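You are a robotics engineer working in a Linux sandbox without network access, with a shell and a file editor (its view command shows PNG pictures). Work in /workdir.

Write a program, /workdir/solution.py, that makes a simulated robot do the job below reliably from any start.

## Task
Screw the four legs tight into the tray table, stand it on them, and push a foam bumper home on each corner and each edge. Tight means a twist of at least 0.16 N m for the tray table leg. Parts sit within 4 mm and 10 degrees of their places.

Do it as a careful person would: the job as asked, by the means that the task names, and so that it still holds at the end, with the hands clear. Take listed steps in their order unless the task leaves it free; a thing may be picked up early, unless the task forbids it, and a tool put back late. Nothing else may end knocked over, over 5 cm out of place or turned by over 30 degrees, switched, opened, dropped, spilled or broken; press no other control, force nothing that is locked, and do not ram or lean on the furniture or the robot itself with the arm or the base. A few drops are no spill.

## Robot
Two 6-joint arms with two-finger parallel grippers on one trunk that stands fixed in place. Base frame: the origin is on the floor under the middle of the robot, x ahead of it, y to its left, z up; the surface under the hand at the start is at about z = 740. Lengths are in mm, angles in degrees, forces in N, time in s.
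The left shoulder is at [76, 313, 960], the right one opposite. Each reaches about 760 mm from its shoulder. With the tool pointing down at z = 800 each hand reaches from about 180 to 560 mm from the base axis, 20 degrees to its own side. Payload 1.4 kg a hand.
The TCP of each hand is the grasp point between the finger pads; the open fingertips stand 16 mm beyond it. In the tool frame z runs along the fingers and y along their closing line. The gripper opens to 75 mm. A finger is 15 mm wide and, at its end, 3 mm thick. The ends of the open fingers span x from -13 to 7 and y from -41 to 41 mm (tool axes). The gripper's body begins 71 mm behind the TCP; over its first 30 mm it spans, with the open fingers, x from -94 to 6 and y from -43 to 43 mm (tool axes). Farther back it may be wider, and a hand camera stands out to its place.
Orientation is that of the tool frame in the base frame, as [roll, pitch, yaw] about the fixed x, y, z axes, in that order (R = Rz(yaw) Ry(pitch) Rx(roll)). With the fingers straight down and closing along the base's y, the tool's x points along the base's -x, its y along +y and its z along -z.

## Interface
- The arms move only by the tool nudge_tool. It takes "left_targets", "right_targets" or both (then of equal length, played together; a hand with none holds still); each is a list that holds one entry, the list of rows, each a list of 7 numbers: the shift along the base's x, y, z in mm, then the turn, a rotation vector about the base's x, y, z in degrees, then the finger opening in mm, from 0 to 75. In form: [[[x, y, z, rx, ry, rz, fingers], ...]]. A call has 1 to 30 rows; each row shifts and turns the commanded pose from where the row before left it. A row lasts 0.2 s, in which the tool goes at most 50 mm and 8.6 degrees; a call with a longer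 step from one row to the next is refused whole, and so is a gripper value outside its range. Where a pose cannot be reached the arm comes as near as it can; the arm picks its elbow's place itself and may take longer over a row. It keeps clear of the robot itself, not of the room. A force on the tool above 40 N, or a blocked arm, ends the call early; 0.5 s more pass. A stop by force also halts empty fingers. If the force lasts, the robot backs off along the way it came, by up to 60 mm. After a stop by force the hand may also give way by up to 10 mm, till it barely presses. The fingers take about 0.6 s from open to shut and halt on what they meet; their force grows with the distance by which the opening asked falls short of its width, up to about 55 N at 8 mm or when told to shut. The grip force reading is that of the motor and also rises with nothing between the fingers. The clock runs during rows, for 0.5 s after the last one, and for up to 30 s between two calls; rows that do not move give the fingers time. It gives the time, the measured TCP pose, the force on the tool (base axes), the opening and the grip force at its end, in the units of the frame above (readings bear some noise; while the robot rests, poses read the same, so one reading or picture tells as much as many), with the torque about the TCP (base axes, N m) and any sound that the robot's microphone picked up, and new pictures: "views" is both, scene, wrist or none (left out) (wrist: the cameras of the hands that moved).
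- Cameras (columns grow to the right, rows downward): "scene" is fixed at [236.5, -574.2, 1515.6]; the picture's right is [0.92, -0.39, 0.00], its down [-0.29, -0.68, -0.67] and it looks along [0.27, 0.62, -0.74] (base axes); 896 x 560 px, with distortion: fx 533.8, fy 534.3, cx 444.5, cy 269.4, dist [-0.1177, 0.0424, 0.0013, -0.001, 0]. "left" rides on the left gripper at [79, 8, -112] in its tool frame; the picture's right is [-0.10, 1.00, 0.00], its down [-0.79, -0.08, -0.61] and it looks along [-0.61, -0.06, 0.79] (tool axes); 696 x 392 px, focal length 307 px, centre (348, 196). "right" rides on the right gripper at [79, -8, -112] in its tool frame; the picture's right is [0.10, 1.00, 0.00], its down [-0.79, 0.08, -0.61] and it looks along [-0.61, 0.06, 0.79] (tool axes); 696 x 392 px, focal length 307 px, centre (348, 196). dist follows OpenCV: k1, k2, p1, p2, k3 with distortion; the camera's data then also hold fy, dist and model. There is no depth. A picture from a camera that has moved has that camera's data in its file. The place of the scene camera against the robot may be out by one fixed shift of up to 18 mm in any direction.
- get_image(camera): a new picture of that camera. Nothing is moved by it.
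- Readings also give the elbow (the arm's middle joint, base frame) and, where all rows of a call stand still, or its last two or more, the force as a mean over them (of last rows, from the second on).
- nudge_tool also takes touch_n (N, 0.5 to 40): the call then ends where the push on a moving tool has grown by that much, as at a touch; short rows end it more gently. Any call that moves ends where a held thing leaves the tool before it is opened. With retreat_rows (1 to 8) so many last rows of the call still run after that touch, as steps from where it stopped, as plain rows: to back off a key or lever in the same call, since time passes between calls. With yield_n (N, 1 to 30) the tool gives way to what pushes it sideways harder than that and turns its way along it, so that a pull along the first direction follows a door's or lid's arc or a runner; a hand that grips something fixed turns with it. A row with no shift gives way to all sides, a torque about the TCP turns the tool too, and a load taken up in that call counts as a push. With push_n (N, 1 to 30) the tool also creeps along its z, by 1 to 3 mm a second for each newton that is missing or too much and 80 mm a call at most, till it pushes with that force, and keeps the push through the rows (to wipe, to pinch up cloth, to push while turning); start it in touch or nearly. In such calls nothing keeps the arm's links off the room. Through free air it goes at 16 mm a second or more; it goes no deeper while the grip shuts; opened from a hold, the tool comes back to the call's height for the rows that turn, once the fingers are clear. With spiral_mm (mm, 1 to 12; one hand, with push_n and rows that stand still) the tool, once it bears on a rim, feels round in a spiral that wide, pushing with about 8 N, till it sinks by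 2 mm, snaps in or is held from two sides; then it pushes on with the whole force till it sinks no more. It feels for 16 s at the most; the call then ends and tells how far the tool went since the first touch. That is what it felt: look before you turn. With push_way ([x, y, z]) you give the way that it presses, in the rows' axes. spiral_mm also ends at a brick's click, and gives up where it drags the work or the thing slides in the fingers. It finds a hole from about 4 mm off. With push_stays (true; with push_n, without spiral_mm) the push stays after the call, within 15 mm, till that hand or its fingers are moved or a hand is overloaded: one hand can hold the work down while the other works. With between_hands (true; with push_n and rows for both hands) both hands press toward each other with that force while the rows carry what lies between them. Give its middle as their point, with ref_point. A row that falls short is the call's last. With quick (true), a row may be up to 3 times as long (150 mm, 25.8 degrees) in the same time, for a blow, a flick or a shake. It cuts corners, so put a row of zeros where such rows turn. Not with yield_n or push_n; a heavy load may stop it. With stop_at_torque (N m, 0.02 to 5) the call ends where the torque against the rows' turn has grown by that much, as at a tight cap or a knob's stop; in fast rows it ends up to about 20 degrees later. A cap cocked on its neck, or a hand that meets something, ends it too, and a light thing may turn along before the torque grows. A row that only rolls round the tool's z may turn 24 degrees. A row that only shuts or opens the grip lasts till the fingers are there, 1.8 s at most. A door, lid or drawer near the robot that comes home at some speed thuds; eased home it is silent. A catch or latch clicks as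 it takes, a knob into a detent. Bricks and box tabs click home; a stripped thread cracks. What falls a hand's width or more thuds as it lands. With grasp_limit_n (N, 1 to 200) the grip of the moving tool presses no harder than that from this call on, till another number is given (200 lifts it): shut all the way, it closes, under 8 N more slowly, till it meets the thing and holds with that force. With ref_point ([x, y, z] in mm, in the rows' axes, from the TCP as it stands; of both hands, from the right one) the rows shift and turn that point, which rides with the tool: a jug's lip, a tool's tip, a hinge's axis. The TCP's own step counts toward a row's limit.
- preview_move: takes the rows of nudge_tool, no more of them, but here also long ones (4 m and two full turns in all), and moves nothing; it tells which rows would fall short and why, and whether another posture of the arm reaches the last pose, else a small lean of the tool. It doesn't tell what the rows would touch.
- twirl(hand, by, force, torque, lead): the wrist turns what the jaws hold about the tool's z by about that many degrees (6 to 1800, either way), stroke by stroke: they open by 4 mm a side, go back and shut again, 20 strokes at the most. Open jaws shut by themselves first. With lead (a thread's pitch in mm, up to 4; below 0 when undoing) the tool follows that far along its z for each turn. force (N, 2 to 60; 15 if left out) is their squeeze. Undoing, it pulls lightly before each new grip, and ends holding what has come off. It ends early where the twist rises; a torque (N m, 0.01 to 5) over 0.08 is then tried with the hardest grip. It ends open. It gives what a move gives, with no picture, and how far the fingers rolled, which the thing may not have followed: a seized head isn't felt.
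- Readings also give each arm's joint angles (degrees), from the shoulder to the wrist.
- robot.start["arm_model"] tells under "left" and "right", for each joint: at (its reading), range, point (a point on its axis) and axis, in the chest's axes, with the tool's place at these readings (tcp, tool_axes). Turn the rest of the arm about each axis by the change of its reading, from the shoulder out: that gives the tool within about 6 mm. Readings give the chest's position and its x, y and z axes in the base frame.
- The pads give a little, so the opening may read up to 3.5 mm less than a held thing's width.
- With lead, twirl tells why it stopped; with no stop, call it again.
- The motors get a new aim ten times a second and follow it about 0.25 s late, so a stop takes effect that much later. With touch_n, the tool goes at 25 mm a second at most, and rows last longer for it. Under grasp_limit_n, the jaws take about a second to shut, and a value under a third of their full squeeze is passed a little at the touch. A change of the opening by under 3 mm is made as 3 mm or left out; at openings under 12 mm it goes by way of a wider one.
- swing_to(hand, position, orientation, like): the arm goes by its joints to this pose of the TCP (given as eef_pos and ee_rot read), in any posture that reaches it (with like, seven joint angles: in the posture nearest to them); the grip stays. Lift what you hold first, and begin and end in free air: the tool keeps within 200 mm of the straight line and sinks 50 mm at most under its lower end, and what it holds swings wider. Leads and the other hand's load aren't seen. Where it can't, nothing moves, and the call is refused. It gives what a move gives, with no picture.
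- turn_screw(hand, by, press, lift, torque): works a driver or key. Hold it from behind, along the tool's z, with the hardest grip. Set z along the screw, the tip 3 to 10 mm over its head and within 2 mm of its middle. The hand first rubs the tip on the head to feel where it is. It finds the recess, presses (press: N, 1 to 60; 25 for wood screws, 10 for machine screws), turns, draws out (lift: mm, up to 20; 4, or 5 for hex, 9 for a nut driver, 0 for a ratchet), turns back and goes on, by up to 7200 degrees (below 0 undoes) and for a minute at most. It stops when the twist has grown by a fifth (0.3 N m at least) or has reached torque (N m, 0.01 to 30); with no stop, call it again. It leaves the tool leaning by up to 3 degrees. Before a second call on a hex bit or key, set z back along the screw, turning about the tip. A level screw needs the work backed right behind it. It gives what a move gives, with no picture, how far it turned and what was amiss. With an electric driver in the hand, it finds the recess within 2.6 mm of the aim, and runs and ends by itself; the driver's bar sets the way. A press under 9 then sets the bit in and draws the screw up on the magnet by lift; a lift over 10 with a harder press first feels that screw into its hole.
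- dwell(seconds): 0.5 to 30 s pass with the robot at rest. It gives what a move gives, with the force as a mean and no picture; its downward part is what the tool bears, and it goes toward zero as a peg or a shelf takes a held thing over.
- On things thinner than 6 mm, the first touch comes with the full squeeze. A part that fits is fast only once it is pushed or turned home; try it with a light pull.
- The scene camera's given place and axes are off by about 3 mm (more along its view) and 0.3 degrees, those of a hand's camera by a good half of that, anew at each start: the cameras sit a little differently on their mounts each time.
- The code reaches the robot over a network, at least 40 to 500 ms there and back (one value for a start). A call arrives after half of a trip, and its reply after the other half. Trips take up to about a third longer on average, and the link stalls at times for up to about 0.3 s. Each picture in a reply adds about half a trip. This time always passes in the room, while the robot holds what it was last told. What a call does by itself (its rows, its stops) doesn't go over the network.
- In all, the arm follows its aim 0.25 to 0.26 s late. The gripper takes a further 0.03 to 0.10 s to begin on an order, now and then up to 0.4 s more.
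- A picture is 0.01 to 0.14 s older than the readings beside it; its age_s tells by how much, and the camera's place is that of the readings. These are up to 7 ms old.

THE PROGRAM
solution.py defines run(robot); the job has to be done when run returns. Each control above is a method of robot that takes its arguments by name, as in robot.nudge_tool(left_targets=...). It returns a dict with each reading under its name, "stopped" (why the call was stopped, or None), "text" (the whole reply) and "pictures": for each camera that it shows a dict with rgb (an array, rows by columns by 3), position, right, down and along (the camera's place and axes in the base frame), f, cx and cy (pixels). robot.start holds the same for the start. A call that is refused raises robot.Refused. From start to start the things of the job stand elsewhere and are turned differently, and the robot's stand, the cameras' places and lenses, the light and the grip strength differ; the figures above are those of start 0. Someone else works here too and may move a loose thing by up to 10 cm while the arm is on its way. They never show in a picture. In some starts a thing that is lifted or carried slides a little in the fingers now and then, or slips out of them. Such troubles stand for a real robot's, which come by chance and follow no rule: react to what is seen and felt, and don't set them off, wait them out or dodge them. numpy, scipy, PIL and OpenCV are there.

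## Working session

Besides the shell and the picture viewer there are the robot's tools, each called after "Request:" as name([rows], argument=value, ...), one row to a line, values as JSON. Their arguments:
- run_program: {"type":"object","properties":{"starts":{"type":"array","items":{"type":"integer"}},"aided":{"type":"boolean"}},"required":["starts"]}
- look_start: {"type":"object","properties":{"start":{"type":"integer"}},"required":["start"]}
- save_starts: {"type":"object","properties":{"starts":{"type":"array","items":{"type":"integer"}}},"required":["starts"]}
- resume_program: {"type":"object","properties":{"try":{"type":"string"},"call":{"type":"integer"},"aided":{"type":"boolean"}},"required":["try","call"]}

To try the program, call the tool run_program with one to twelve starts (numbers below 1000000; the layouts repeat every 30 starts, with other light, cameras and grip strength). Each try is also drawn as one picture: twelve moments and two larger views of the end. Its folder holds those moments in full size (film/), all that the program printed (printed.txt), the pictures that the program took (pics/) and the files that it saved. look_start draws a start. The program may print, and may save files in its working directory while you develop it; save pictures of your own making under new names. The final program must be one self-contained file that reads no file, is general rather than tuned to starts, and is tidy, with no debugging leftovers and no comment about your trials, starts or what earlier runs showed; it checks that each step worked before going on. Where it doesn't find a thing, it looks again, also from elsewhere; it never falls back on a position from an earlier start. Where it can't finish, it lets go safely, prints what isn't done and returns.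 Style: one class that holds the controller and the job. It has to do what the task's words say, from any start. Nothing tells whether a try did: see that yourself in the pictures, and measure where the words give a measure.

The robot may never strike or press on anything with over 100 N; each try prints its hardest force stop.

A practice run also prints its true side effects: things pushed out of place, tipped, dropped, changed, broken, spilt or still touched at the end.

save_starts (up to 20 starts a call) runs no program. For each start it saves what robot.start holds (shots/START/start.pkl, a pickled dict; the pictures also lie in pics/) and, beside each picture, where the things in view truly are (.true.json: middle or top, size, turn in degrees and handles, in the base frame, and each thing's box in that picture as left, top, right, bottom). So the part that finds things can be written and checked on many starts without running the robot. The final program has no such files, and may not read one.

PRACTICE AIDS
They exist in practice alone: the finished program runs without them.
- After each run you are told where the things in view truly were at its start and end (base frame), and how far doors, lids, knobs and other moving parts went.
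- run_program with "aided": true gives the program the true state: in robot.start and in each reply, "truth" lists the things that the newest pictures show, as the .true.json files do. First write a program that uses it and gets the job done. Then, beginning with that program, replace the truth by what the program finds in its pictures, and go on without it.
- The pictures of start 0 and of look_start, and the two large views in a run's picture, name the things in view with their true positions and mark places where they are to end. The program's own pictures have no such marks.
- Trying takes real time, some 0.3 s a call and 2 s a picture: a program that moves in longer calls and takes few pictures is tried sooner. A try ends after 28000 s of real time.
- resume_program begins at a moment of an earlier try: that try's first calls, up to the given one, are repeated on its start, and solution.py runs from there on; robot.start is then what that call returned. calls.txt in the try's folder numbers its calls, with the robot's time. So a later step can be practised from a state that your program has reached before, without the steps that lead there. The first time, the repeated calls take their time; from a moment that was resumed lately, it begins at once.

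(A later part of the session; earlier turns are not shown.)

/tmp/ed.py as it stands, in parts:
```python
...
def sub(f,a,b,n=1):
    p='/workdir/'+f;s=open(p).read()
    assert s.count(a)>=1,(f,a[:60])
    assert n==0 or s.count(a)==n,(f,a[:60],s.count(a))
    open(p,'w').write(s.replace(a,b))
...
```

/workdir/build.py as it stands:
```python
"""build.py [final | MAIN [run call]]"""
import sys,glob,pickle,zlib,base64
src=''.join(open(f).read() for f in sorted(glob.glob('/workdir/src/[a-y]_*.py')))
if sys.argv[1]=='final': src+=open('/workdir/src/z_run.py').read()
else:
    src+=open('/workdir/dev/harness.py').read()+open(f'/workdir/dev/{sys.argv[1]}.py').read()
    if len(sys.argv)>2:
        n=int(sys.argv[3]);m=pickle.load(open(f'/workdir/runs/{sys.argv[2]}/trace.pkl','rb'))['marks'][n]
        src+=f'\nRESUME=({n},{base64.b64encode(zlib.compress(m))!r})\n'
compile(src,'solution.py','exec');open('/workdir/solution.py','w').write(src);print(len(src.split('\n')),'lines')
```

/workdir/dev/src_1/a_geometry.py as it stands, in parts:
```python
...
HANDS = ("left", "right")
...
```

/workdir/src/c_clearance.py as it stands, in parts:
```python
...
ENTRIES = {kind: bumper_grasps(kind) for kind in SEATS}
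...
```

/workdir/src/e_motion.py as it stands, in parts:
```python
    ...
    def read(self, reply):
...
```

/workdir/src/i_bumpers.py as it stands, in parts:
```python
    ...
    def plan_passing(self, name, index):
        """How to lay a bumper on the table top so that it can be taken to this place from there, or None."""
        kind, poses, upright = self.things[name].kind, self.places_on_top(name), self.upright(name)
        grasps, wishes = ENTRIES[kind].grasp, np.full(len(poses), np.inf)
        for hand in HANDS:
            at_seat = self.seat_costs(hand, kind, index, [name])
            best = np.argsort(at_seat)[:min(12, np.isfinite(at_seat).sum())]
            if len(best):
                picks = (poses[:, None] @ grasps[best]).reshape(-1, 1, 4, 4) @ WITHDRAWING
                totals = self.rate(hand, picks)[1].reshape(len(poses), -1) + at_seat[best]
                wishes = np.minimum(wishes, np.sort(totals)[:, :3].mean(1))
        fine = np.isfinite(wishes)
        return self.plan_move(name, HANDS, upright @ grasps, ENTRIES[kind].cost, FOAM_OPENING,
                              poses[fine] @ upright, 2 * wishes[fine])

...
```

```bash
cd /workdir; cat src/a_geometry.py
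```

```text
"""Assembles a tray table: four legs, a turn onto its feet, eight foam bumpers.

Lengths are in mm, angles in degrees, forces in N.  Poses are 4 x 4 matrices, and most helpers
take whole stacks of them.  One Kalman filter holds the errors of both arms and the poses of all
things; the hand cameras feed it with the outlines that they see.
"""
from types import SimpleNamespace

import cv2
import numpy as np
from scipy import ndimage
from scipy.spatial import ConvexHull
from scipy.spatial.transform import Rotation

RAD = np.pi / 180
X, Y, Z = np.eye(3)

# ---------------------------------------------------------------------------------------- poses


def shift(x, y, z):
    offset = np.stack(np.broadcast_arrays(x, y, z), -1)
    pose = np.tile(np.eye(4), offset.shape[:-1] + (1, 1))
    pose[..., :3, 3] = offset
    return pose


def spin(axis, angle):
    """A turn about the x (0), y (1) or z (2) axis."""
    angle = np.asarray(angle, float) * RAD
    pose = np.tile(np.eye(4), angle.shape + (1, 1))
    i, j = (axis + 1) % 3, (axis + 2) % 3
    pose[..., i, i] = pose[..., j, j] = np.cos(angle)
    pose[..., j, i] = np.sin(angle)
    pose[..., i, j] = -np.sin(angle)
    return pose


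def motion(twist):
    """The pose for a shift and a rotation vector."""
    pose = shift(*twist[:3])
    pose[:3, :3] = Rotation.from_rotvec(twist[3:], degrees=True).as_matrix()
    return pose


def difference(target, pose):
    """The shift and the rotation vector, in base axes, that take pose to target."""
    turn = target[..., :3, :3] @ np.swapaxes(pose[..., :3, :3], -1, -2)
    return np.concatenate([target[..., :3, 3] - pose[..., :3, 3],
                           Rotation.from_matrix(turn).as_rotvec(degrees=True)], -1)


def moved(pose, twist):
    """The pose shifted and turned about its own origin, in base axes."""
    return shift(*pose[:3, 3]) @ motion(np.asarray(twist, float)) @ shift(*-pose[:3, 3]) @ pose


def inverse(pose):
    return np.linalg.inv(pose)


def carry(pose, points):
    return points @ np.swapaxes(pose[..., :3, :3], -1, -2) + pose[..., None, :3, 3]


def adjoint(pose):
    """Takes a twist in the pose's frame to the frame that the pose is given in."""
    matrix = np.kron(np.eye(2), pose[:3, :3])
    matrix[:3, 3:] = np.cross(pose[:3, 3], pose[:3, :3].T).T * RAD
    return matrix


def length(vectors):
    return np.linalg.norm(vectors, axis=-1)


def unit(vectors):
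    return vectors / np.maximum(length(vectors), 1e-9)[..., None]


def heading(vector):
    return np.arctan2(vector[..., 1], vector[..., 0]) / RAD


def wrapped(angle, period=360):
    return (angle + period / 2) % period - period / 2


def aligning(vector, target):
    """The smallest rotation vector that takes one direction to another."""
    axis = np.cross(vector, target)
    return unit(axis) * np.arctan2(length(axis), vector @ target) / RAD


def grid(*values):
    """All combinations of the given values, as one flat array for each."""
    return [axis.ravel().astype(float) for axis in np.meshgrid(*values, indexing="ij")]


# ----------------------------------------------------------------------------------------- arms

HANDS = ("left", "right")
OTHER = {"left": "right", "right": "left"}
SIDE = {"left": 1.0, "right": -1.0}
BASE = {hand: np.array([60.0, 300 * SIDE[hand], 960.0]) for hand in HANDS}
LINKS = ((20, 0, 0), (0, 0, 264), (-60, 0, 245), (0, 0, 74), (0, 0, 0))
AXES = (2, 1, 1, 1, 0, 2)
TCP = (44, 0, 166.3)
LOWEST = np.array([-146, -86, 16, -87.5, -84, -117.0])
HIGHEST = np.array([146, 116, 173, 87.5, 84, 117.0])
STIFFNESS = np.array([80, 80, 80, 9.5, 9.5, 9.5]) * RAD
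FRICTION = np.array([0.4, 1.1, 0.9, 0.7, 0.7, 0.7])
IDLE_FRICTION, LOADED_FRICTION = np.array([0.3, 0.7, 0.55, 0.6, 0.5, 0.4]), 0.08 / STIFFNESS
LEAD_ROWS = np.array([0, 0, 0, 1.0, 1.0, 1.0])
FLEX = 0.06

# An arm's errors: joint zeros, sag under weight, backlash, slow drift, its base, its camera.
ZERO, SAG, PLAY, DRIFT, FOOT, MOUNT = (slice(6 * i, 6 * i + 6) for i in range(6))
ERROR_MEAN = np.array([[0, 0, 0, 0, 0, 0], [0, 0.04, -0.05, 0.7, 0.9, 0],
                       [-0.15, -0.08, 0, -0.08, -0.1, -0.29], [0, 0, 0, 0, 0, 0],
                       [0, 0, 0, 0, -0.8, -0.2], [0, 0, 0, 0, 0, 0]]).ravel()
ERROR_SPREAD = np.array([[0.7, 1.2, 1.5, 3.5, 2.8, 2.8], [0.01, 0.08, 0.08, 0.5, 0.5, 0.3],
                         [0.1, 0.1, 0.1, 0.1, 0.1, 0.15], [0.05, 0.06, 0.06, 0.13, 0.13, 0.18],
                         [14, 10, 6, 1, 1, 1], [1.2, 1.2, 1.2, 0.2, 0.2, 0.2]]).ravel()


def chain(hand, joints):
    """The frames of the six joints and of the tool."""
    frames = [shift(*BASE[hand]) @ spin(2, joints[..., 0])]
    for i, link in enumerate(LINKS, 1):
        frames.append(frames[-1] @ shift(*link) @ spin(AXES[i], joints[..., i]))
    return np.stack(frames + [frames[-1] @ shift(*TCP)], -3)


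def tool(hand, joints):
    return chain(hand, joints)[..., 6, :, :]


def solve(hand, pose):
    """The joint angles for a tool pose; a pose that is too far gets a straight elbow."""
    x, y, z = np.moveaxis((pose @ inverse(shift(*TCP)))[..., :3, 3] - BASE[hand], -1, 0)
    swivel = np.arctan2(y, x) / RAD
    local = spin(2, -swivel) @ pose
    pitch = (np.arctan2(local[..., 0, 2], local[..., 2, 2]) / RAD + 60) % 360 - 60
    side = np.arcsin(np.clip(-local[..., 1, 2], -1, 1)) / RAD
    roll = np.arctan2(local[..., 1, 0], local[..., 1, 1]) / RAD
    out, up = np.hypot(x, y) - 20 - 74 * np.sin(pitch * RAD), z - 74 * np.cos(pitch * RAD)
    fore = np.hypot(60, 245)
    bend = np.arccos(np.clip((out ** 2 + up ** 2 - 264 ** 2 - fore ** 2) / (528 * fore), -1, 1))
    shoulder = (np.arctan2(out, up) - np.arctan2(fore * np.sin(bend), 264 + fore * np.cos(bend)))
    shoulder, elbow = shoulder / RAD, (bend + np.arctan2(60, 245)) / RAD
    return np.stack([swivel, shoulder, elbow, pitch - shoulder - elbow, side, roll], -1)


def slack(joints):
    """How far the nearest joint is from its limit."""
    return np.minimum(joints - LOWEST, HIGHEST - joints).min(-1)


def joint_axes(frames):
    return np.stack([frames[..., i, :3, axis] for i, axis in enumerate(AXES)], -2)


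def torques(frames, point, force):
    """The joint torques, in N m, of a force that acts at a point."""
    lever = np.asarray(point)[..., None, :] - frames[..., :6, :3, 3]
    moment = np.cross(lever, np.asarray(force, float)[..., None, :])
    return (joint_axes(frames) * moment).sum(-1) / 1000


def own_weight(frames):
    """The joint torques from the weight of the arm."""
    masses = ((1, 1.5, (0, 0, 132)), (2, 1.0, (-30, 0, 122)), (3, 0.45, (0, 0, 37)),
              (4, 0.4, (0, 0, 15)), (5, 0.75, (8, 0, 65)))
    return sum(torques(frames, (frames[..., link, :, :] @ shift(*middle))[..., :3, 3],
                       -9.81 * mass * Z) * (np.arange(6) <= link) for link, mass, middle in masses)


def from_readings(hand, angles):
    sign = -SIDE[hand]
    return np.array([sign * angles[0], angles[1], angles[3], angles[4],
                     sign * (angles[5] - 90), sign * angles[6]], float)


def read_pose(reply, hand):
    pose = shift(*reply[hand + "_eef_pos"])
    pose[:3, :3] = Rotation.from_euler("xyz", reply[hand + "_ee_rot"], degrees=True).as_matrix()
    return pose


def to_readings(hand, joints):
    sign = -SIDE[hand]
    return [float(angle) for angle in (sign * joints[0], joints[1], 0, joints[2], joints[3],
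                                       sign * joints[4] + 90, sign * joints[5])]


def pointing_down(yaw, lean=0.0, side=0.0):
    """Fingers down with the camera behind them as seen along yaw, leaned by two angles."""
    return spin(2, yaw) @ spin(1, 180 - np.asarray(lean, float)) @ spin(0, side)


# --------------------------------------------------------------------------------------- things

DESK, BOARD_TOP = 740.0, 746.0
PLAIN, BLUE, FOAM, WOOD, LEG_WOOD, DARK, HIDDEN = range(7)
EDGE_BIAS = np.array([0, 1.0, 0.3, -0.15, 0.2, 0.2, 0])
BOARD_HALF, TRAY_HALF = np.array([175.0, 420.0]), np.array([165.0, 115.0, 6.0])
STUDS = np.array([[117, 67, 7.0], [-117, 67, 7], [-117, -67, 7], [117, -67, 7]])
LEG_RADIUS, FOOT_RADIUS, LEG_HALF, STUD_LENGTH, PLATE_RADIUS = 16.0, 14.0, 65.0, 15.0, 20.7
FOAM_BACK, FOAM_LIP, FOAM_WIDTH, FOAM_HALF, FOAM_OPENING = 11.0, 19.0, 30.0, 16.0, 46.0
LEG_OPENING, GRASP_OPENING, TOP_GRIP, TRAY_FRICTION, THREAD = 54.0, 45.0, 25.0, 3.5, 4 * 360
TABLE_WEIGHT, TABLE_CENTRE, ON_EDGE, PIVOT_FRICTION = 8.0, np.array([[0, 0, 23.0]]), 104.5, 160.0
TABLE_HEIGHT = BOARD_TOP + 137.3
TABLE_SECTION = np.array([[0, side * y, z] for side in (-1, 1) for y, z in ((115, -6), (115, 6), (81, 137.0))])


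def block(xs, ys, zs):
    return np.stack(grid(xs, ys, zs), -1)


def drum(radii, zs, middle=(0, 0)):
    angles = np.arange(32) * np.pi / 16
    (angle, z), radius = grid(angles, zs), grid(angles, radii)[1]
    return np.stack([middle[0] + radius * np.cos(angle), middle[1] + radius * np.sin(angle), z], -1)


def convex(corners, colour):
    """A convex piece: its planes, and points on its edges with the normals on both sides."""
    hull = ConvexHull(corners)
    samples = []
    for face, neighbours in enumerate(hull.neighbors):
        for k, other in enumerate(neighbours):
            normals = hull.equations[[face, other], :3]
            if other > face and normals[0] @ normals[1] < 0.9999:
                a, b = corners[np.delete(hull.simplices[face], k)]
                count = max(1, round(length(b - a) / 4))
                samples += [[a + (b - a) * (i + 0.5) / count, (b - a) / count, *normals,
                             unit(normals.sum(0))] for i in range(count)]
    middle = corners.mean(0)
    return SimpleNamespace(planes=np.unique(hull.equations.round(4), axis=0), colour=colour,
                           samples=np.array(samples), middle=middle,
                           radius=length(corners - middle).max())


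def plate_rim(centre):
    """The circle where the tray's wood ends at a stud's plate."""
    angle = np.arange(32) * np.pi / 16
    radial = np.stack([np.cos(angle), np.sin(angle), 0 * angle], -1)
    samples = np.stack([centre - Z / 2 + PLATE_RADIUS * radial, np.cross(Z, radial) * 4,
                        0 * radial + Z, 0 * radial, -radial], 1)
    return SimpleNamespace(planes=None, colour=WOOD, samples=samples)


def foam_pieces(end, is_corner=False):
    """Two lips and a back along x; the slot's floor lies at y = 0 and it opens to +y."""
    def line(y, z):
        if not is_corner:
            return [(-end, y, z), (end, y, z)]
        if y >= 0:
            return [(y, y, z), (end, y, z)]
        return [(y * np.sin(a), y * np.cos(a), z) for a in (0, np.pi / 8, np.pi / 4)] + [(end, y, z)]

    cos, sin = np.cos(np.linspace(0, np.pi / 2, 5)), np.sin(np.linspace(0, np.pi / 2, 5))
    lip = np.concatenate([np.c_[10 - FOAM_BACK - 10 * cos, FOAM_HALF - 10 + 10 * sin],
                          np.c_[FOAM_LIP - 4 + 4 * cos, FOAM_HALF - 4 + 4 * sin],
                          np.c_[FOAM_LIP - 4 + 4 * cos, 10 - 4 * sin]])
    back = np.stack(grid((-FOAM_BACK, 0), (-7, 7)), -1)
    return [np.concatenate([line(y, z) for y, z in profile]) for profile in (lip, lip * [1, -1], back)]


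def rolling(table, angles):
    """The poses of the table as it rolls over its long edges and feet, without sliding."""
    poses = [table]
    for turned in table @ spin(0, angles):
        points = carry(turned, TABLE_SECTION)
        lowest = np.argmin(points[:, 2])
        offset = carry(poses[-1], TABLE_SECTION)[lowest] - points[lowest]
        poses.append(shift(*offset[:2], BOARD_TOP - points[lowest, 2]) @ turned)
    return np.array(poses[1:])


def solid(xs, ys, zs, is_round=False, frame=np.eye(4)):
    """A box or an upright drum that the arms keep clear of."""
    spans = np.array([xs, ys, zs], float)
    return SimpleNamespace(frame=frame @ shift(*spans.mean(1)), half=np.ptp(spans, axis=1) / 2,
                           is_round=is_round)


def shape(pieces, solids, rests, spacing=10):
    """A kind of thing.  Rests are the ways it can lie on a level at z = 0."""
    seen = [piece for piece in pieces if piece.colour != PLAIN]
    samples = np.concatenate([piece.samples for piece in seen])
    colours = np.concatenate([[piece.colour] * len(piece.samples) for piece in seen])
    inside = samples[:, 0] - samples[:, 4] * spacing / 4
    if spacing > 30:
        inside[::2] = 0.7 * inside[::2] + 0.3 * inside.mean(0)
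    chosen, distance = [], length(inside)
    for _ in range(56):
        chosen.append(np.argmax(distance))
        distance = np.minimum(distance, length(inside - inside[chosen[-1]]))
    spheres = []
    for part in solids:
        radius = max(part.half.min(), 12 if part.half.max() > 12 else 0)
        centres = block(*(np.linspace(-1, 1, int(np.ceil(span / radius * 1.6)) + 1) * span
                          for span in np.maximum(part.half - radius - 2, 0)))
        spheres.append(np.c_[carry(part.frame, centres), np.full(len(centres), radius + 2)])
    return SimpleNamespace(pieces=pieces, samples=samples, colours=colours, solids=solids,
                           probes=inside[chosen], probe_colours=colours[chosen], rests=rests,
                           spheres=np.concatenate(spheres or [np.zeros((0, 4))]), spacing=spacing)


def make_shapes():
    across, tall, wide = (-FOAM_BACK, FOAM_LIP), (-FOAM_HALF, FOAM_HALF), (-LEG_RADIUS, LEG_RADIUS)
    flat, on_back = shift(0, 0, FOAM_HALF), shift(0, 0, FOAM_BACK) @ spin(0, 90)
    shapes = {}
    for kind, half in (("long bumper", 113), ("short bumper", 63)):
        shapes[kind] = shape([convex(piece, FOAM) for piece in foam_pieces(half)],
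                             [solid((-half, half), across, tall)],
                             [flat, on_back, shift(0, 0, FOAM_LIP) @ spin(0, -90)])
    arm = foam_pieces(49, True)
    shapes["corner bumper"] = shape(
        [convex(piece, FOAM) for piece in arm + [piece[:, [1, 0, 2]] for piece in arm]],
        [solid((-FOAM_BACK, 49), across, tall), solid(across, (-FOAM_BACK, 49), tall)],
        [flat, on_back, shift(0, 0, 47) @ spin(0, -90) @ spin(2, 45)], spacing=8)
    shapes["leg"] = shape(
        [convex(drum((LEG_RADIUS, FOOT_RADIUS), (-LEG_HALF, 53)), LEG_WOOD),
         convex(drum((FOOT_RADIUS + 0.2, FOOT_RADIUS, FOOT_RADIUS - 1.2), (53, 63.8, LEG_HALF)), DARK)],
        [solid(wide, wide, (-LEG_HALF, LEG_HALF), True)],
        [shift(0, 0, 14) @ spin(0, 90), shift(0, 0, 30) @ spin(0, 70), shift(0, 0, 30) @ spin(0, 110),
         shift(0, 0, LEG_HALF), shift(0, 0, LEG_HALF) @ spin(0, 180)])
    slab = np.concatenate([block((-165, 165), (-115, 115), (-4, 4)),
                           block((-163.2, 163.2), (-113.2, 113.2), (-6, 6))])
    shapes["tray"] = shape(
        [convex(slab, WOOD)] + [convex(drum([PLATE_RADIUS] * 2, (6, 7), stud), PLAIN) for stud in STUDS]
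        + [plate_rim(stud) for stud in STUDS],
        [solid((-165, 165), (-115, 115), (-6, 6))]
        + [solid((x - 4, x + 4), (y - 4, y + 4), (z, z + STUD_LENGTH), True) for x, y, z in STUDS],
        [shift(0, 0, 6)], spacing=22)
    shapes["board"] = shape([convex(block((-175, 175), (-420, 420), (-6, 0)), BLUE)], [],
                            [np.eye(4)], spacing=40)
    sheet = shift(-96, 0, DESK - BOARD_TOP) @ spin(1, 26.8)
    drawings = ([(193, 193), (155, 224), (76, 193), (113, 163)], [(47, 90), (16, 108), (-46, 84), (-22, 63)],
                [(-85, 100), (-185, 100), (-185, 32), (-85, 32)])
    shapes["leaflet"] = shape(
        [convex(carry(sheet, block((0.5, 1), (-210, 210), (0, 297))), PLAIN)]
        + [convex(carry(sheet, np.array([(x, y, z) for x in (0, 0.3) for y, z in drawing])), WOOD)
           for drawing in drawings],
        [solid((-2, 70), (-211, 211), (-40, 298), frame=sheet)], [np.eye(4)], spacing=25)
    return shapes


SHAPES = make_shapes()
PARTS = (["tray"] + [f"{kind} {i + 1}" for kind, count in
                     (("long bumper", 2), ("short bumper", 2), ("corner bumper", 4), ("leg", 4))
                     for i in range(count)])
EDGES, CORNERS, LEGS = PARTS[1:5], PARTS[5:9], PARTS[9:]
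BUMPERS = CORNERS + EDGES


# The places of the bumpers in the tray's frame, the way each goes on, and the half turn that leaves it the same.
SEATS = {kind: spin(0, 180) @ shift(*np.transpose(spots), 0) @ spin(2, turns) for kind, spots, turns in (
    ("corner bumper", [(-165, -115), (165, -115), (165, 115), (-165, 115)], [0, 90, 180, 270]),
    ("long bumper", [(0, -115), (0, 115)], [0, 180]), ("short bumper", [(165, 0), (-165, 0)], [90, 270]))}
INWARD = {"corner bumper": unit(X + Y), "long bumper": Y, "short bumper": Y}
FLIPPED = {kind: motion(np.r_[0, 0, 0, 180 * way]) for kind, way in INWARD.items()}
```

```bash
cd /workdir; cat src/c_clearance.py src/f_handling.py
```

```text
# ------------------------------------------------------------------------------------ clearance

# Spheres as (x, z, radius) in a finger's plane, and as (x, y, z, radius) in the frames of the links.
FINGER_SPHERES = np.array([
    [-2, 14, 1.6], [6, 14, 1.6], [-8, 5, 2], [6, 5, 2], [-13, -3, 2.3], [5.5, -3, 2.3],
    [-19, -12, 2.8], [-7, -12, 2.8], [5, -12, 2.8], [-29, -28, 6], [-13, -28, 6], [2, -28, 6],
    [-42, -50, 11], [-22, -50, 11], [-3, -50, 11], [-64, -64, 11], [-84, -68, 11]])
BODY_SPHERES = np.array([[x, y, -86, 17] for x in (-79, -44, -9) for y in (-28, 0, 28)]
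                        + [[-44, 0, -122, 34], [15, 0, -125, 16], [48, 0, -125, 16], [88, 0, -125, 30]])
LINK_SPHERES = {1: np.array([[0, 0, z, 48] for z in (135, 200, 264)]),
                2: np.array([[-60, 0, z, 40] for z in (20, 75, 130, 185, 240)]),
                3: np.array([[0, 0, 37, 38], [-35, 0, 70, 34], [0, 0, 74, 38]])}


def hand_spheres(opening):
    """The spheres, as rows of place and radius, that cover a hand; the fingers' come first."""
    x, z, radius = FINGER_SPHERES.T
    return np.concatenate([np.c_[x, side * (opening / 2 + radius), z, radius] for side in (-1, 1)]
                          + [BODY_SPHERES])


def arm_spheres(frames, opening):
    groups = {6: hand_spheres(opening), **LINK_SPHERES}
    return np.concatenate([placed_spheres(frames[..., link, :, :], spheres)
                           for link, spheres in groups.items()], -2)


def placed_spheres(pose, spheres):
    centres = carry(pose, spheres[..., :3])
    return np.concatenate([centres, np.broadcast_to(spheres[..., 3:], centres.shape[:-1] + (1,))], -1)


ROBOT_SOLIDS = [solid((-100, 174), (-440, 440), (780, 860))] + [
    solid((10, 110), (y - 50, y + 50), (860, 985), True) for y in (-300, 300)]


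def gap_to(part, pose, spheres):
    """The distance of each sphere from a solid of a thing that has this pose."""
    local = np.abs(carry(inverse(pose @ part.frame), spheres[..., :3]))
    excess = local - part.half
    if part.is_round:
        excess = np.stack([length(local[..., :2]) - part.half[0], excess[..., 2]], -1)
    return length(np.maximum(excess, 0)) + np.minimum(excess.max(-1), 0) - spheres[..., 3]


def between(first, second):
    """The least distance between two sets of spheres."""
    offsets = first[..., :, None, :] - second[..., None, :, :] * [1, 1, 1, -1]
    return (length(offsets[..., :3]) - offsets[..., 3]).min((-1, -2))


def subdivided(path, step):
    """A path of joint angles with no joint moving by more than step from point to point."""
    counts = np.ceil(np.abs(np.diff(path, axis=0)).max(1) / step + 1e-6).astype(int)
    return np.concatenate([path[:1]] + [np.linspace(a, b, count + 1)[1:]
                                        for a, b, count in zip(path, path[1:], counts)])


def straight(start, end, count):
    """Poses on the straight way from start, which is left out, to end."""
    twist = difference(end, start)
    return np.array([moved(start, twist * (i + 1) / count) for i in range(count)])


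FINGER_TAPER = 28.0
PUSH_OPENING = {"corner bumper": 28.0, "long bumper": 0.0, "short bumper": 0.0}


def tip_height(poses, opening):
    """The height at which the fingers end."""
    spheres = placed_spheres(poses, hand_spheres(opening)[:2 * len(FINGER_SPHERES)])
    return (spheres[..., 2] - spheres[..., 3]).min(-1)


def gap_to_kind(kind, poses, opening):
    """The distance of a hand at these poses from a thing of this kind that lies at the origin."""
    spheres = placed_spheres(poses, hand_spheres(opening))
    return np.min([gap_to(part, np.eye(4), spheres) for part in SHAPES[kind].solids], (0, 2))


def bumper_grasps(kind):
    """Grasps across an upright bumper with their costs, and for each the way that brings it onto the rim.

    Tilted, the part of the slot that is farthest from the fingers slides down the rim till its upper
    lip lands on the top, and is then pressed on.  The held part stays out, so that there is room for
    the inner finger.  The ways and their forces are in the frame of the bumper's place.
    """
    is_corner, half = kind == "corner bumper", SHAPES[kind].solids[0].half[0]
    spots = [37] if is_corner else (-45, -25, -5) if half > 100 else (-45, -33)
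    along, lean, roll = grid(spots, np.arange(-60, 61, 7.5), (0, 180))
    grasps = shift(along, 4, 0) @ pointing_down(0, lean) @ spin(2, roll)
    grasps = grasps @ shift(0, 0, (tip_height(grasps, FOAM_OPENING) + 10) / np.cos(lean * RAD))
    swap = np.eye(4)[[1, 0, 2, 3]]
    if is_corner:
        grasps, lip, yaw = swap @ grasps @ np.diag([1, -1, 1, 1]), shift(40, FOAM_LIP, TRAY_HALF[2]), 0 * along
        aside, mirror = yaw - 29, swap
    else:
        lip, yaw = shift(half, FOAM_LIP, TRAY_HALF[2]), np.arcsin(26 / (half - along - 14)) / RAD
        aside, mirror = 3 - FOAM_WIDTH * np.sin(yaw * RAD), np.diag([-1, 1, 1, 1])
    out, up, tilt, inward, down = np.transpose([(34, 40, 9, 0, 0), (29, 5, 9, 0, 0), (17, 5, 9, 1.5, 0),
                                                (16, -1, 9, 2, 3.5), (11, 0, 3, 4, 3), (2, 0, 0, 5, 1)])
    ways = shift(aside[:, None], -out, up) @ lip @ spin(2, yaw[:, None]) @ spin(0, -tilt) @ inverse(lip)
    forces = np.c_[0 * inward, inward, -down]
    entries = [SimpleNamespace(poses=flip @ ways[i] @ flip, forces=forces @ flip[:3, :3], lip=(flip @ lip)[:3, 3],
                               grasp=flip @ grasps[i] @ np.diag([1, np.linalg.det(flip), 1, 1]),
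                               cost=(lean[i] / 50) ** 2 + (not is_corner) * (half - along[i]) / 100)
               for flip in (np.eye(4), mirror) for i in np.flatnonzero(gap_to_kind(kind, grasps, 38) > 0)]
    return SimpleNamespace(**{key: np.array([vars(entry)[key] for entry in entries]) for key in vars(entries[0])})


def bumper_touches(kind):
    """Poses in which the fingers' edges touch an upright bumper's back, how they overhang it, and their costs."""
    opening = PUSH_OPENING[kind]
    turn, lean, side, roll = grid([0] if opening else (-25, 0, 25), np.arange(-37.5, 46, 7.5),
                                  np.arange(-24, 25, 8), (0, 180))
    overhang = np.where(roll, 0, FINGER_TAPER) - lean
    poses = pointing_down(heading(INWARD[kind]) + turn, lean, side) @ spin(2, roll)
    tips = np.interp(overhang, (-10, 15), (-3, -10)) - opening / 2 * np.abs(poses[:, 2, 1])
    poses = shift(0, 0, tips - tip_height(poses, opening)) @ shift(*-70 * INWARD[kind]) @ poses
    for _ in range(12):
        poses = shift(*np.outer(INWARD[kind], gap_to_kind(kind, poses, opening))) @ poses
    costs = (np.maximum(overhang, -10 - overhang).clip(0) / 20) ** 2 + (side / (16 if opening else 30)) ** 2 + (turn / 35) ** 2
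    keep = (overhang < 40) & (length(poses[:, :2, 3]) < 32)
    return poses[keep], overhang[keep], costs[keep]


def bumper_stops(kind):
    """Poses, from its place, in which a bumper comes to a stop on the rim."""
    if kind == "corner bumper":
        angle = np.array([-20, -10, 0, 10, 20])
        out = 49 * np.sin(angle * RAD)
        ramp = out * np.tan(angle * RAD)
        return shift(np.where(angle < 0, out, ramp), np.where(angle < 0, ramp, -out), 0) @ spin(2, angle)
    first, last = -np.transpose([(0, 0), (0, 9), (9, 0), (0, 20), (20, 0), (9, 9), (0, 32), (32, 0)])
    return shift(0, (first + last) / 2, 0) @ spin(2, (last - first) / (2 * SHAPES[kind].solids[0].half[0] * RAD))


ENTRIES = {kind: bumper_grasps(kind) for kind in SEATS}
TOUCHES = {kind: bumper_touches(kind) for kind in SEATS}
PUSHES, STEADYING, HOLD_DOWN, COUNTER = (18.0, 23.0, 27.0, 31.0), 15.0, 26.0, 0.5
WITHDRAWING = shift(0, 0, np.array([0, -45]))
MIRROR = {"left": np.ones(6), "right": np.array([-1, 1, 1, 1, -1, -1.0])}
PARKED = np.array([35, -15, 100, 80, 0, 0.0])
SURVEY = np.array([[-30, 0, 90, 80, 0, 0], [-25, 27, 62, 80, -40, 100], [30, 15, 90, 80, 20, 60],
                   [15, 15, 90, 80, 40, -60], [-15, 30, 75, 80, -40, -100.0]])



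    def viewpoint(self, hand, points, ignore, away=170, facing=None, unlike=None):
        """Joint angles from which the hand's camera sees these points well, and their cost."""
        arm, middle, count = self.arms[hand], points.mean(0), 5000
        spots = middle + self.random.uniform((-260, -260, 30), (200, 260, 280), (count, 3))
        yaw, lean, side, roll = self.random.uniform((-25, -5, -30, -110), (25, 60, 30, 110), (count, 4)).T
        poses = shift(*spots.T) @ pointing_down(heading(spots - BASE[hand]) + yaw, lean, side) @ spin(2, roll)
        joints, costs = self.rate(hand, poses[:, None])
        joints, costs, cameras = (part[np.isfinite(costs)] for part in (joints[:, 0], costs, poses @ arm.lens))
        mask = gripper_mask(hand, arm.opening, arm.size)
        mask[:12] = mask[:, :20] = mask[:, -20:] = True
        shown = sample(mask.astype(np.uint8), project(arm, cameras, points), smooth=False, border=1) == 0
        eyes = cameras[:, :3, 3]
        costs = costs / 4 + np.abs(length(eyes - middle) - away) / 60 + np.abs(joints - arm.joints).max(1) / 60
        if facing is not None:
            costs += 8 * np.maximum(0.72 - unit(eyes - middle) @ facing, 0)
        if unlike is not None:
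            costs += 8 * np.maximum(unit(eyes - middle) @ unit(unlike - middle) - 0.75, 0)
        best = np.argsort(costs - 12 * shown.mean(1))[:80]
        if not len(best):
            return None, np.inf
        spheres = self.spheres_of([name for name in self.things if name not in ignore])
        sight = points - eyes[best, None]
        offsets = spheres[:, :3] - eyes[best, None]
        along = np.clip(unit(sight) @ np.swapaxes(offsets, 1, 2), 0, length(sight)[..., None] - 8)
        misses = length(offsets[:, None] - along[..., None] * unit(sight)[:, :, None]) - spheres[:, 3] + 3
        costs = costs[best] + 12 * (1 - (shown[best] & (misses.min(2) > 0)).mean(1))
        costs[self.arm_clearance(hand, joints[best], arm.opening, other=False) < 28] = np.inf
        return joints[best[np.argmin(costs)]], costs.min()

    def look_at(self, points, ignore, hands=HANDS, **wishes):
        """Looks at some points with whichever free hand sees them best."""
        options = {hand: self.viewpoint(hand, points, ignore, **wishes)
                   for hand in hands if not self.arms[hand].held}
        hand = min(options, key=lambda hand: options[hand][1])
        if not np.isfinite(options[hand][1]):
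            raise RuntimeError("no place to look from")
        self.travel(hand, options[hand][0], hold=2)
        return self.look(hand)

    def inspect(self, name, **wishes):
        """Looks at a thing; tells whether it is where it was believed to be."""
        points = carry(self.place(name), SHAPES[self.things[name].kind].probes[:14])
        return self.is_seen(name, self.look_at(points, [name] + self.riders(name), **wishes))

    def is_seen(self, name, support):
        return name in support and support[name].share > 0.62 and support[name].worst > 0.45

    def find(self, name):
        """Looks for a thing that isn't where it was: near its last place, then all over the desk."""
        last, views = self.place(name)[:3, 3] * [1, 1, 0] + BOARD_TOP * Z, self.views[-1:]
        self.put(name, shift(*last - 100 * Z), np.ones(6))
        self.things[name].lost = True
        board = self.place("board")[:3, 3]
        spots = [last, last] + sorted((board + [x, y, 0] for x in (-80, 150) for y in (330, 0, -330)),
                                      key=lambda spot: length(spot - last))
        for spot in spots:
            eye = self.camera(views[-1].hand)[:3, 3] if views else None
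            self.look_at(spot + block((-110, 0, 110), (-110, 0, 110), [15]), [name], away=300, unlike=eye)
            views.append(self.views[-1])
            if len(views) > 1 and self.search(name, views) and self.inspect(name):
                return
        self.things[name].lost = True
        raise RuntimeError(f"the {name} was not found")

    def confirm(self, name, **wishes):
        """Makes sure of where a thing is."""
        if self.things[name].lost or not self.inspect(name, **wishes) and not self.inspect(name):
            self.find(name)

    # ---------------------------------------------------------------------------------- handling

    def resting_places(self, name, rests, room):
        """Poses in which a thing could be put down on the board or the tray, with room round it."""
        kind, board = SHAPES[self.things[name].kind], self.place("board")
        spots = carry(board, block(np.arange(-150, 151, 25), np.arange(-400, 401, 25), [50]))
        spots[:, 2] = self.ground(spots)
        poses = (shift(*spots.T)[:, None] @ rests).reshape(-1, 4, 4)
        spheres = placed_spheres(poses, kind.spheres[::2])
        rim = (spheres[:, :, None, :3] + 26 * block((-1, 1), (-1, 1), [0])).reshape(len(poses), -1, 3)
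        is_level = np.abs(self.ground(rim * [1, 1, 0] + 999 * Z) - spots[:, 2:].repeat(len(rests), 0)) < 1
        studs = np.c_[carry(self.place("tray"), STUDS), np.full(4, 8)]
        gaps = np.minimum(self.clearance(spheres, [name, "tray"], floor=False), between(spheres, studs))
        return poses[is_level.all(1) & (gaps > room)]

    def off_the_ground(self, name, grasps, opening):
        """How far each grasp has to be drawn back for the hand to stay off the ground."""
        poses = self.place(name) @ grasps
        spheres = placed_spheres(poses, hand_spheres(opening))
        lowest = (spheres[..., 2] - spheres[..., 3] - self.ground(spheres[..., :3])).min(-1)
        return np.maximum(2.6 - lowest, 0) / np.maximum(-poses[:, 2, 2], 0.05)

    def plan_move(self, name, hands, grasps, costs, opening, targets, target_costs):
        """The best hand, grasp and target for moving a thing, or None."""
        best, least = None, np.inf
        for hand in hands if len(targets) else ():
            variety = self.random.uniform(0, 8, len(grasps))
            picks = self.feasible(hand, (self.place(name) @ grasps)[:, None] @ WITHDRAWING, costs + variety,
                                  opening, [name], margin=1.5, enough=250) - variety
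            fine = np.flatnonzero(np.isfinite(picks))
            if not len(fine):
                continue
            grasp, target = self.random.choice(fine, 30000), self.random.integers(len(targets), size=30000)
            poses = targets[target] @ grasps[grasp]
            poses = np.concatenate([poses[:, None] @ WITHDRAWING, shift(0, 0, 30) @ poses[:, None]], 1)
            totals = self.feasible(hand, poses, picks[grasp] + target_costs[target], opening, [name], 1.5)
            i = np.argmin(totals)
            if totals[i] < least:
                least = totals[i]
                best = SimpleNamespace(hand=hand, grasp=grasps[grasp[i]], target=targets[target[i]], cost=least)
        return best

    def reach(self, hand, name, grasp, opening, back=WITHDRAWING[1]):
        """Brings the open fingers round a thing; the grasp is given in the thing's frame."""
        self.arms[hand].opening = opening
        before = self.place(name) @ grasp
        self.travel(hand, self.joints_for(hand, before @ back), hold=2)
        support = self.look(hand)
        if name in support and support[name].share < 0.45 and self.things[name].seat is None:
            self.things[name].lost = True
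        if self.things[name].lost:
            raise RuntimeError(f"the {name} is not where it was")
        pose = self.place(name) @ grasp
        miss = difference(pose, before)
        if length(miss[:3]) > 9 or length(miss[3:]) > 10:
            raise RuntimeError(f"the {name} has moved")
        self.glide(hand, straight(pose @ back, pose, 4), 0.5)

    def clasp(self, hand, name, width, squeeze=200):
        """Shuts the fingers on a thing that is this wide."""
        give = 18 if name in BUMPERS else 5
        if not -give < self.grip(hand, 0, grasp_limit_n=squeeze) - width < 3:
            self.release(hand, width + 20)
            self.loosen(name, (6, 6, 1, 2, 2, 6))
            raise RuntimeError(f"the {hand} hand missed the {name}")
        self.arms[hand].held = name

    def pick_up(self, hand, name, grasp, opening, width, squeeze=200):
        """Grips a thing and lifts it."""
        self.reach(hand, name, grasp, opening)
        self.clasp(hand, name, width, squeeze)
        self.attach(name, hand)
        self.loosen(name, (0.7, 3, 0.7, 4, 1, 4), self.place(hand))
        self.constrain(name, hand, self.place(hand), difference(np.eye(4), self.things[name].pose @ grasp),
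                       [np.inf, 0.3, np.inf, 0.3, np.inf, 0.3])
        self.glide(hand, shift(0, 0, 35) @ self.place(hand), 0.5)

    def holding(self, hand, pose):
        """The pose of the tool that gives the thing in it this pose."""
        return pose @ inverse(self.things[self.arms[hand].held].pose)

    def check_hold(self, hand):
        """Looks at what the hand holds, which may have slid in the fingers."""
        name = self.arms[hand].held
        self.loosen(name, (0.5, 0.1, 0.5, 0.1, 0.7, 0.1), self.place(hand))
        self.look(hand)
        if self.arms[hand].width < 3:
            raise RuntimeError(f"the {name} slipped out of the fingers")

    def set_down(self, hand, target, opening):
        """Puts down what the hand holds."""
        name = self.arms[hand].held
        self.travel(hand, self.joints_for(hand, self.holding(hand, shift(0, 0, 25) @ target)), hold=2)
        if name in LEGS:
            self.check_hold(hand)
        self.glide(hand, self.holding(hand, shift(0, 0, np.array([12, 5, 0, -2.5])) @ target), 0.3)
        self.attach(name, None)
        self.loosen(name, (1.5, 1.5, 2, 3, 3, 3))
        self.release(hand, opening)
        if abs(target[2, 2]) > 0.99:
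            self.stands_upright(name)
        else:
            self.touches_ground(name)

    def release(self, hand, opening, back=WITHDRAWING[1]):
        """Opens the fingers and draws them back."""
        self.arms[hand].held = None
        self.glide(hand, self.place(hand) @ back, 0.7, hold=0, fingers=(opening, None))
```

```bash
cd /workdir; python3 - <<'E'
exec(open('/workdir/dev/ed.py').read())
sub('i_bumpers','''        grasps, wishes = ENTRIES[kind].grasp, np.full(len(poses), np.inf)
        for hand in HANDS:
''','''        grasps, wishes = ENTRIES[kind].grasp, np.full(len(poses), np.inf)
        for hand in HANDS if len(poses) else ():
''')
E
cat dev/ed.py; python3 build.py m_b4 041_start22 365
```

```text
import sys
def sub(f,a,b,n=1):
    p='/workdir/'+f;s=open(p).read()
    assert s.count(a)>=1,(f,a[:60])
    assert n==0 or s.count(a)==n,(f,a[:60],s.count(a))
    open(p,'w').write(s.replace(a,b))
def method(f,name,text):
    """replaces a method (or a function, if name starts with a dot) by text"""
    import re
    p='/workdir/'+f;s=open(p).read();ind='' if name[0]=='.' else '    ';name=name.lstrip('.')
    m=re.search(r'^'+ind+r'def '+name+r'\(.*?\n(?=\n+'+(r'\S' if not ind else r' {0,4}\S')+r'|\Z)',s if s.endswith('\n') else s+'\n',re.S|re.M);assert m,name
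    open(p,'w').write(s[:m.start()]+(text.strip('\n')+'\n' if text.strip() else '')+s[m.end()+(0 if text.strip() else 1):])
2519 linesTraceback (most recent call last):
  File "<stdin>", line 2, in <module>
  File "<string>", line 3, in sub
FileNotFoundError: [Errno 2] No such file or directory: '/workdir/i_bumpers'
```

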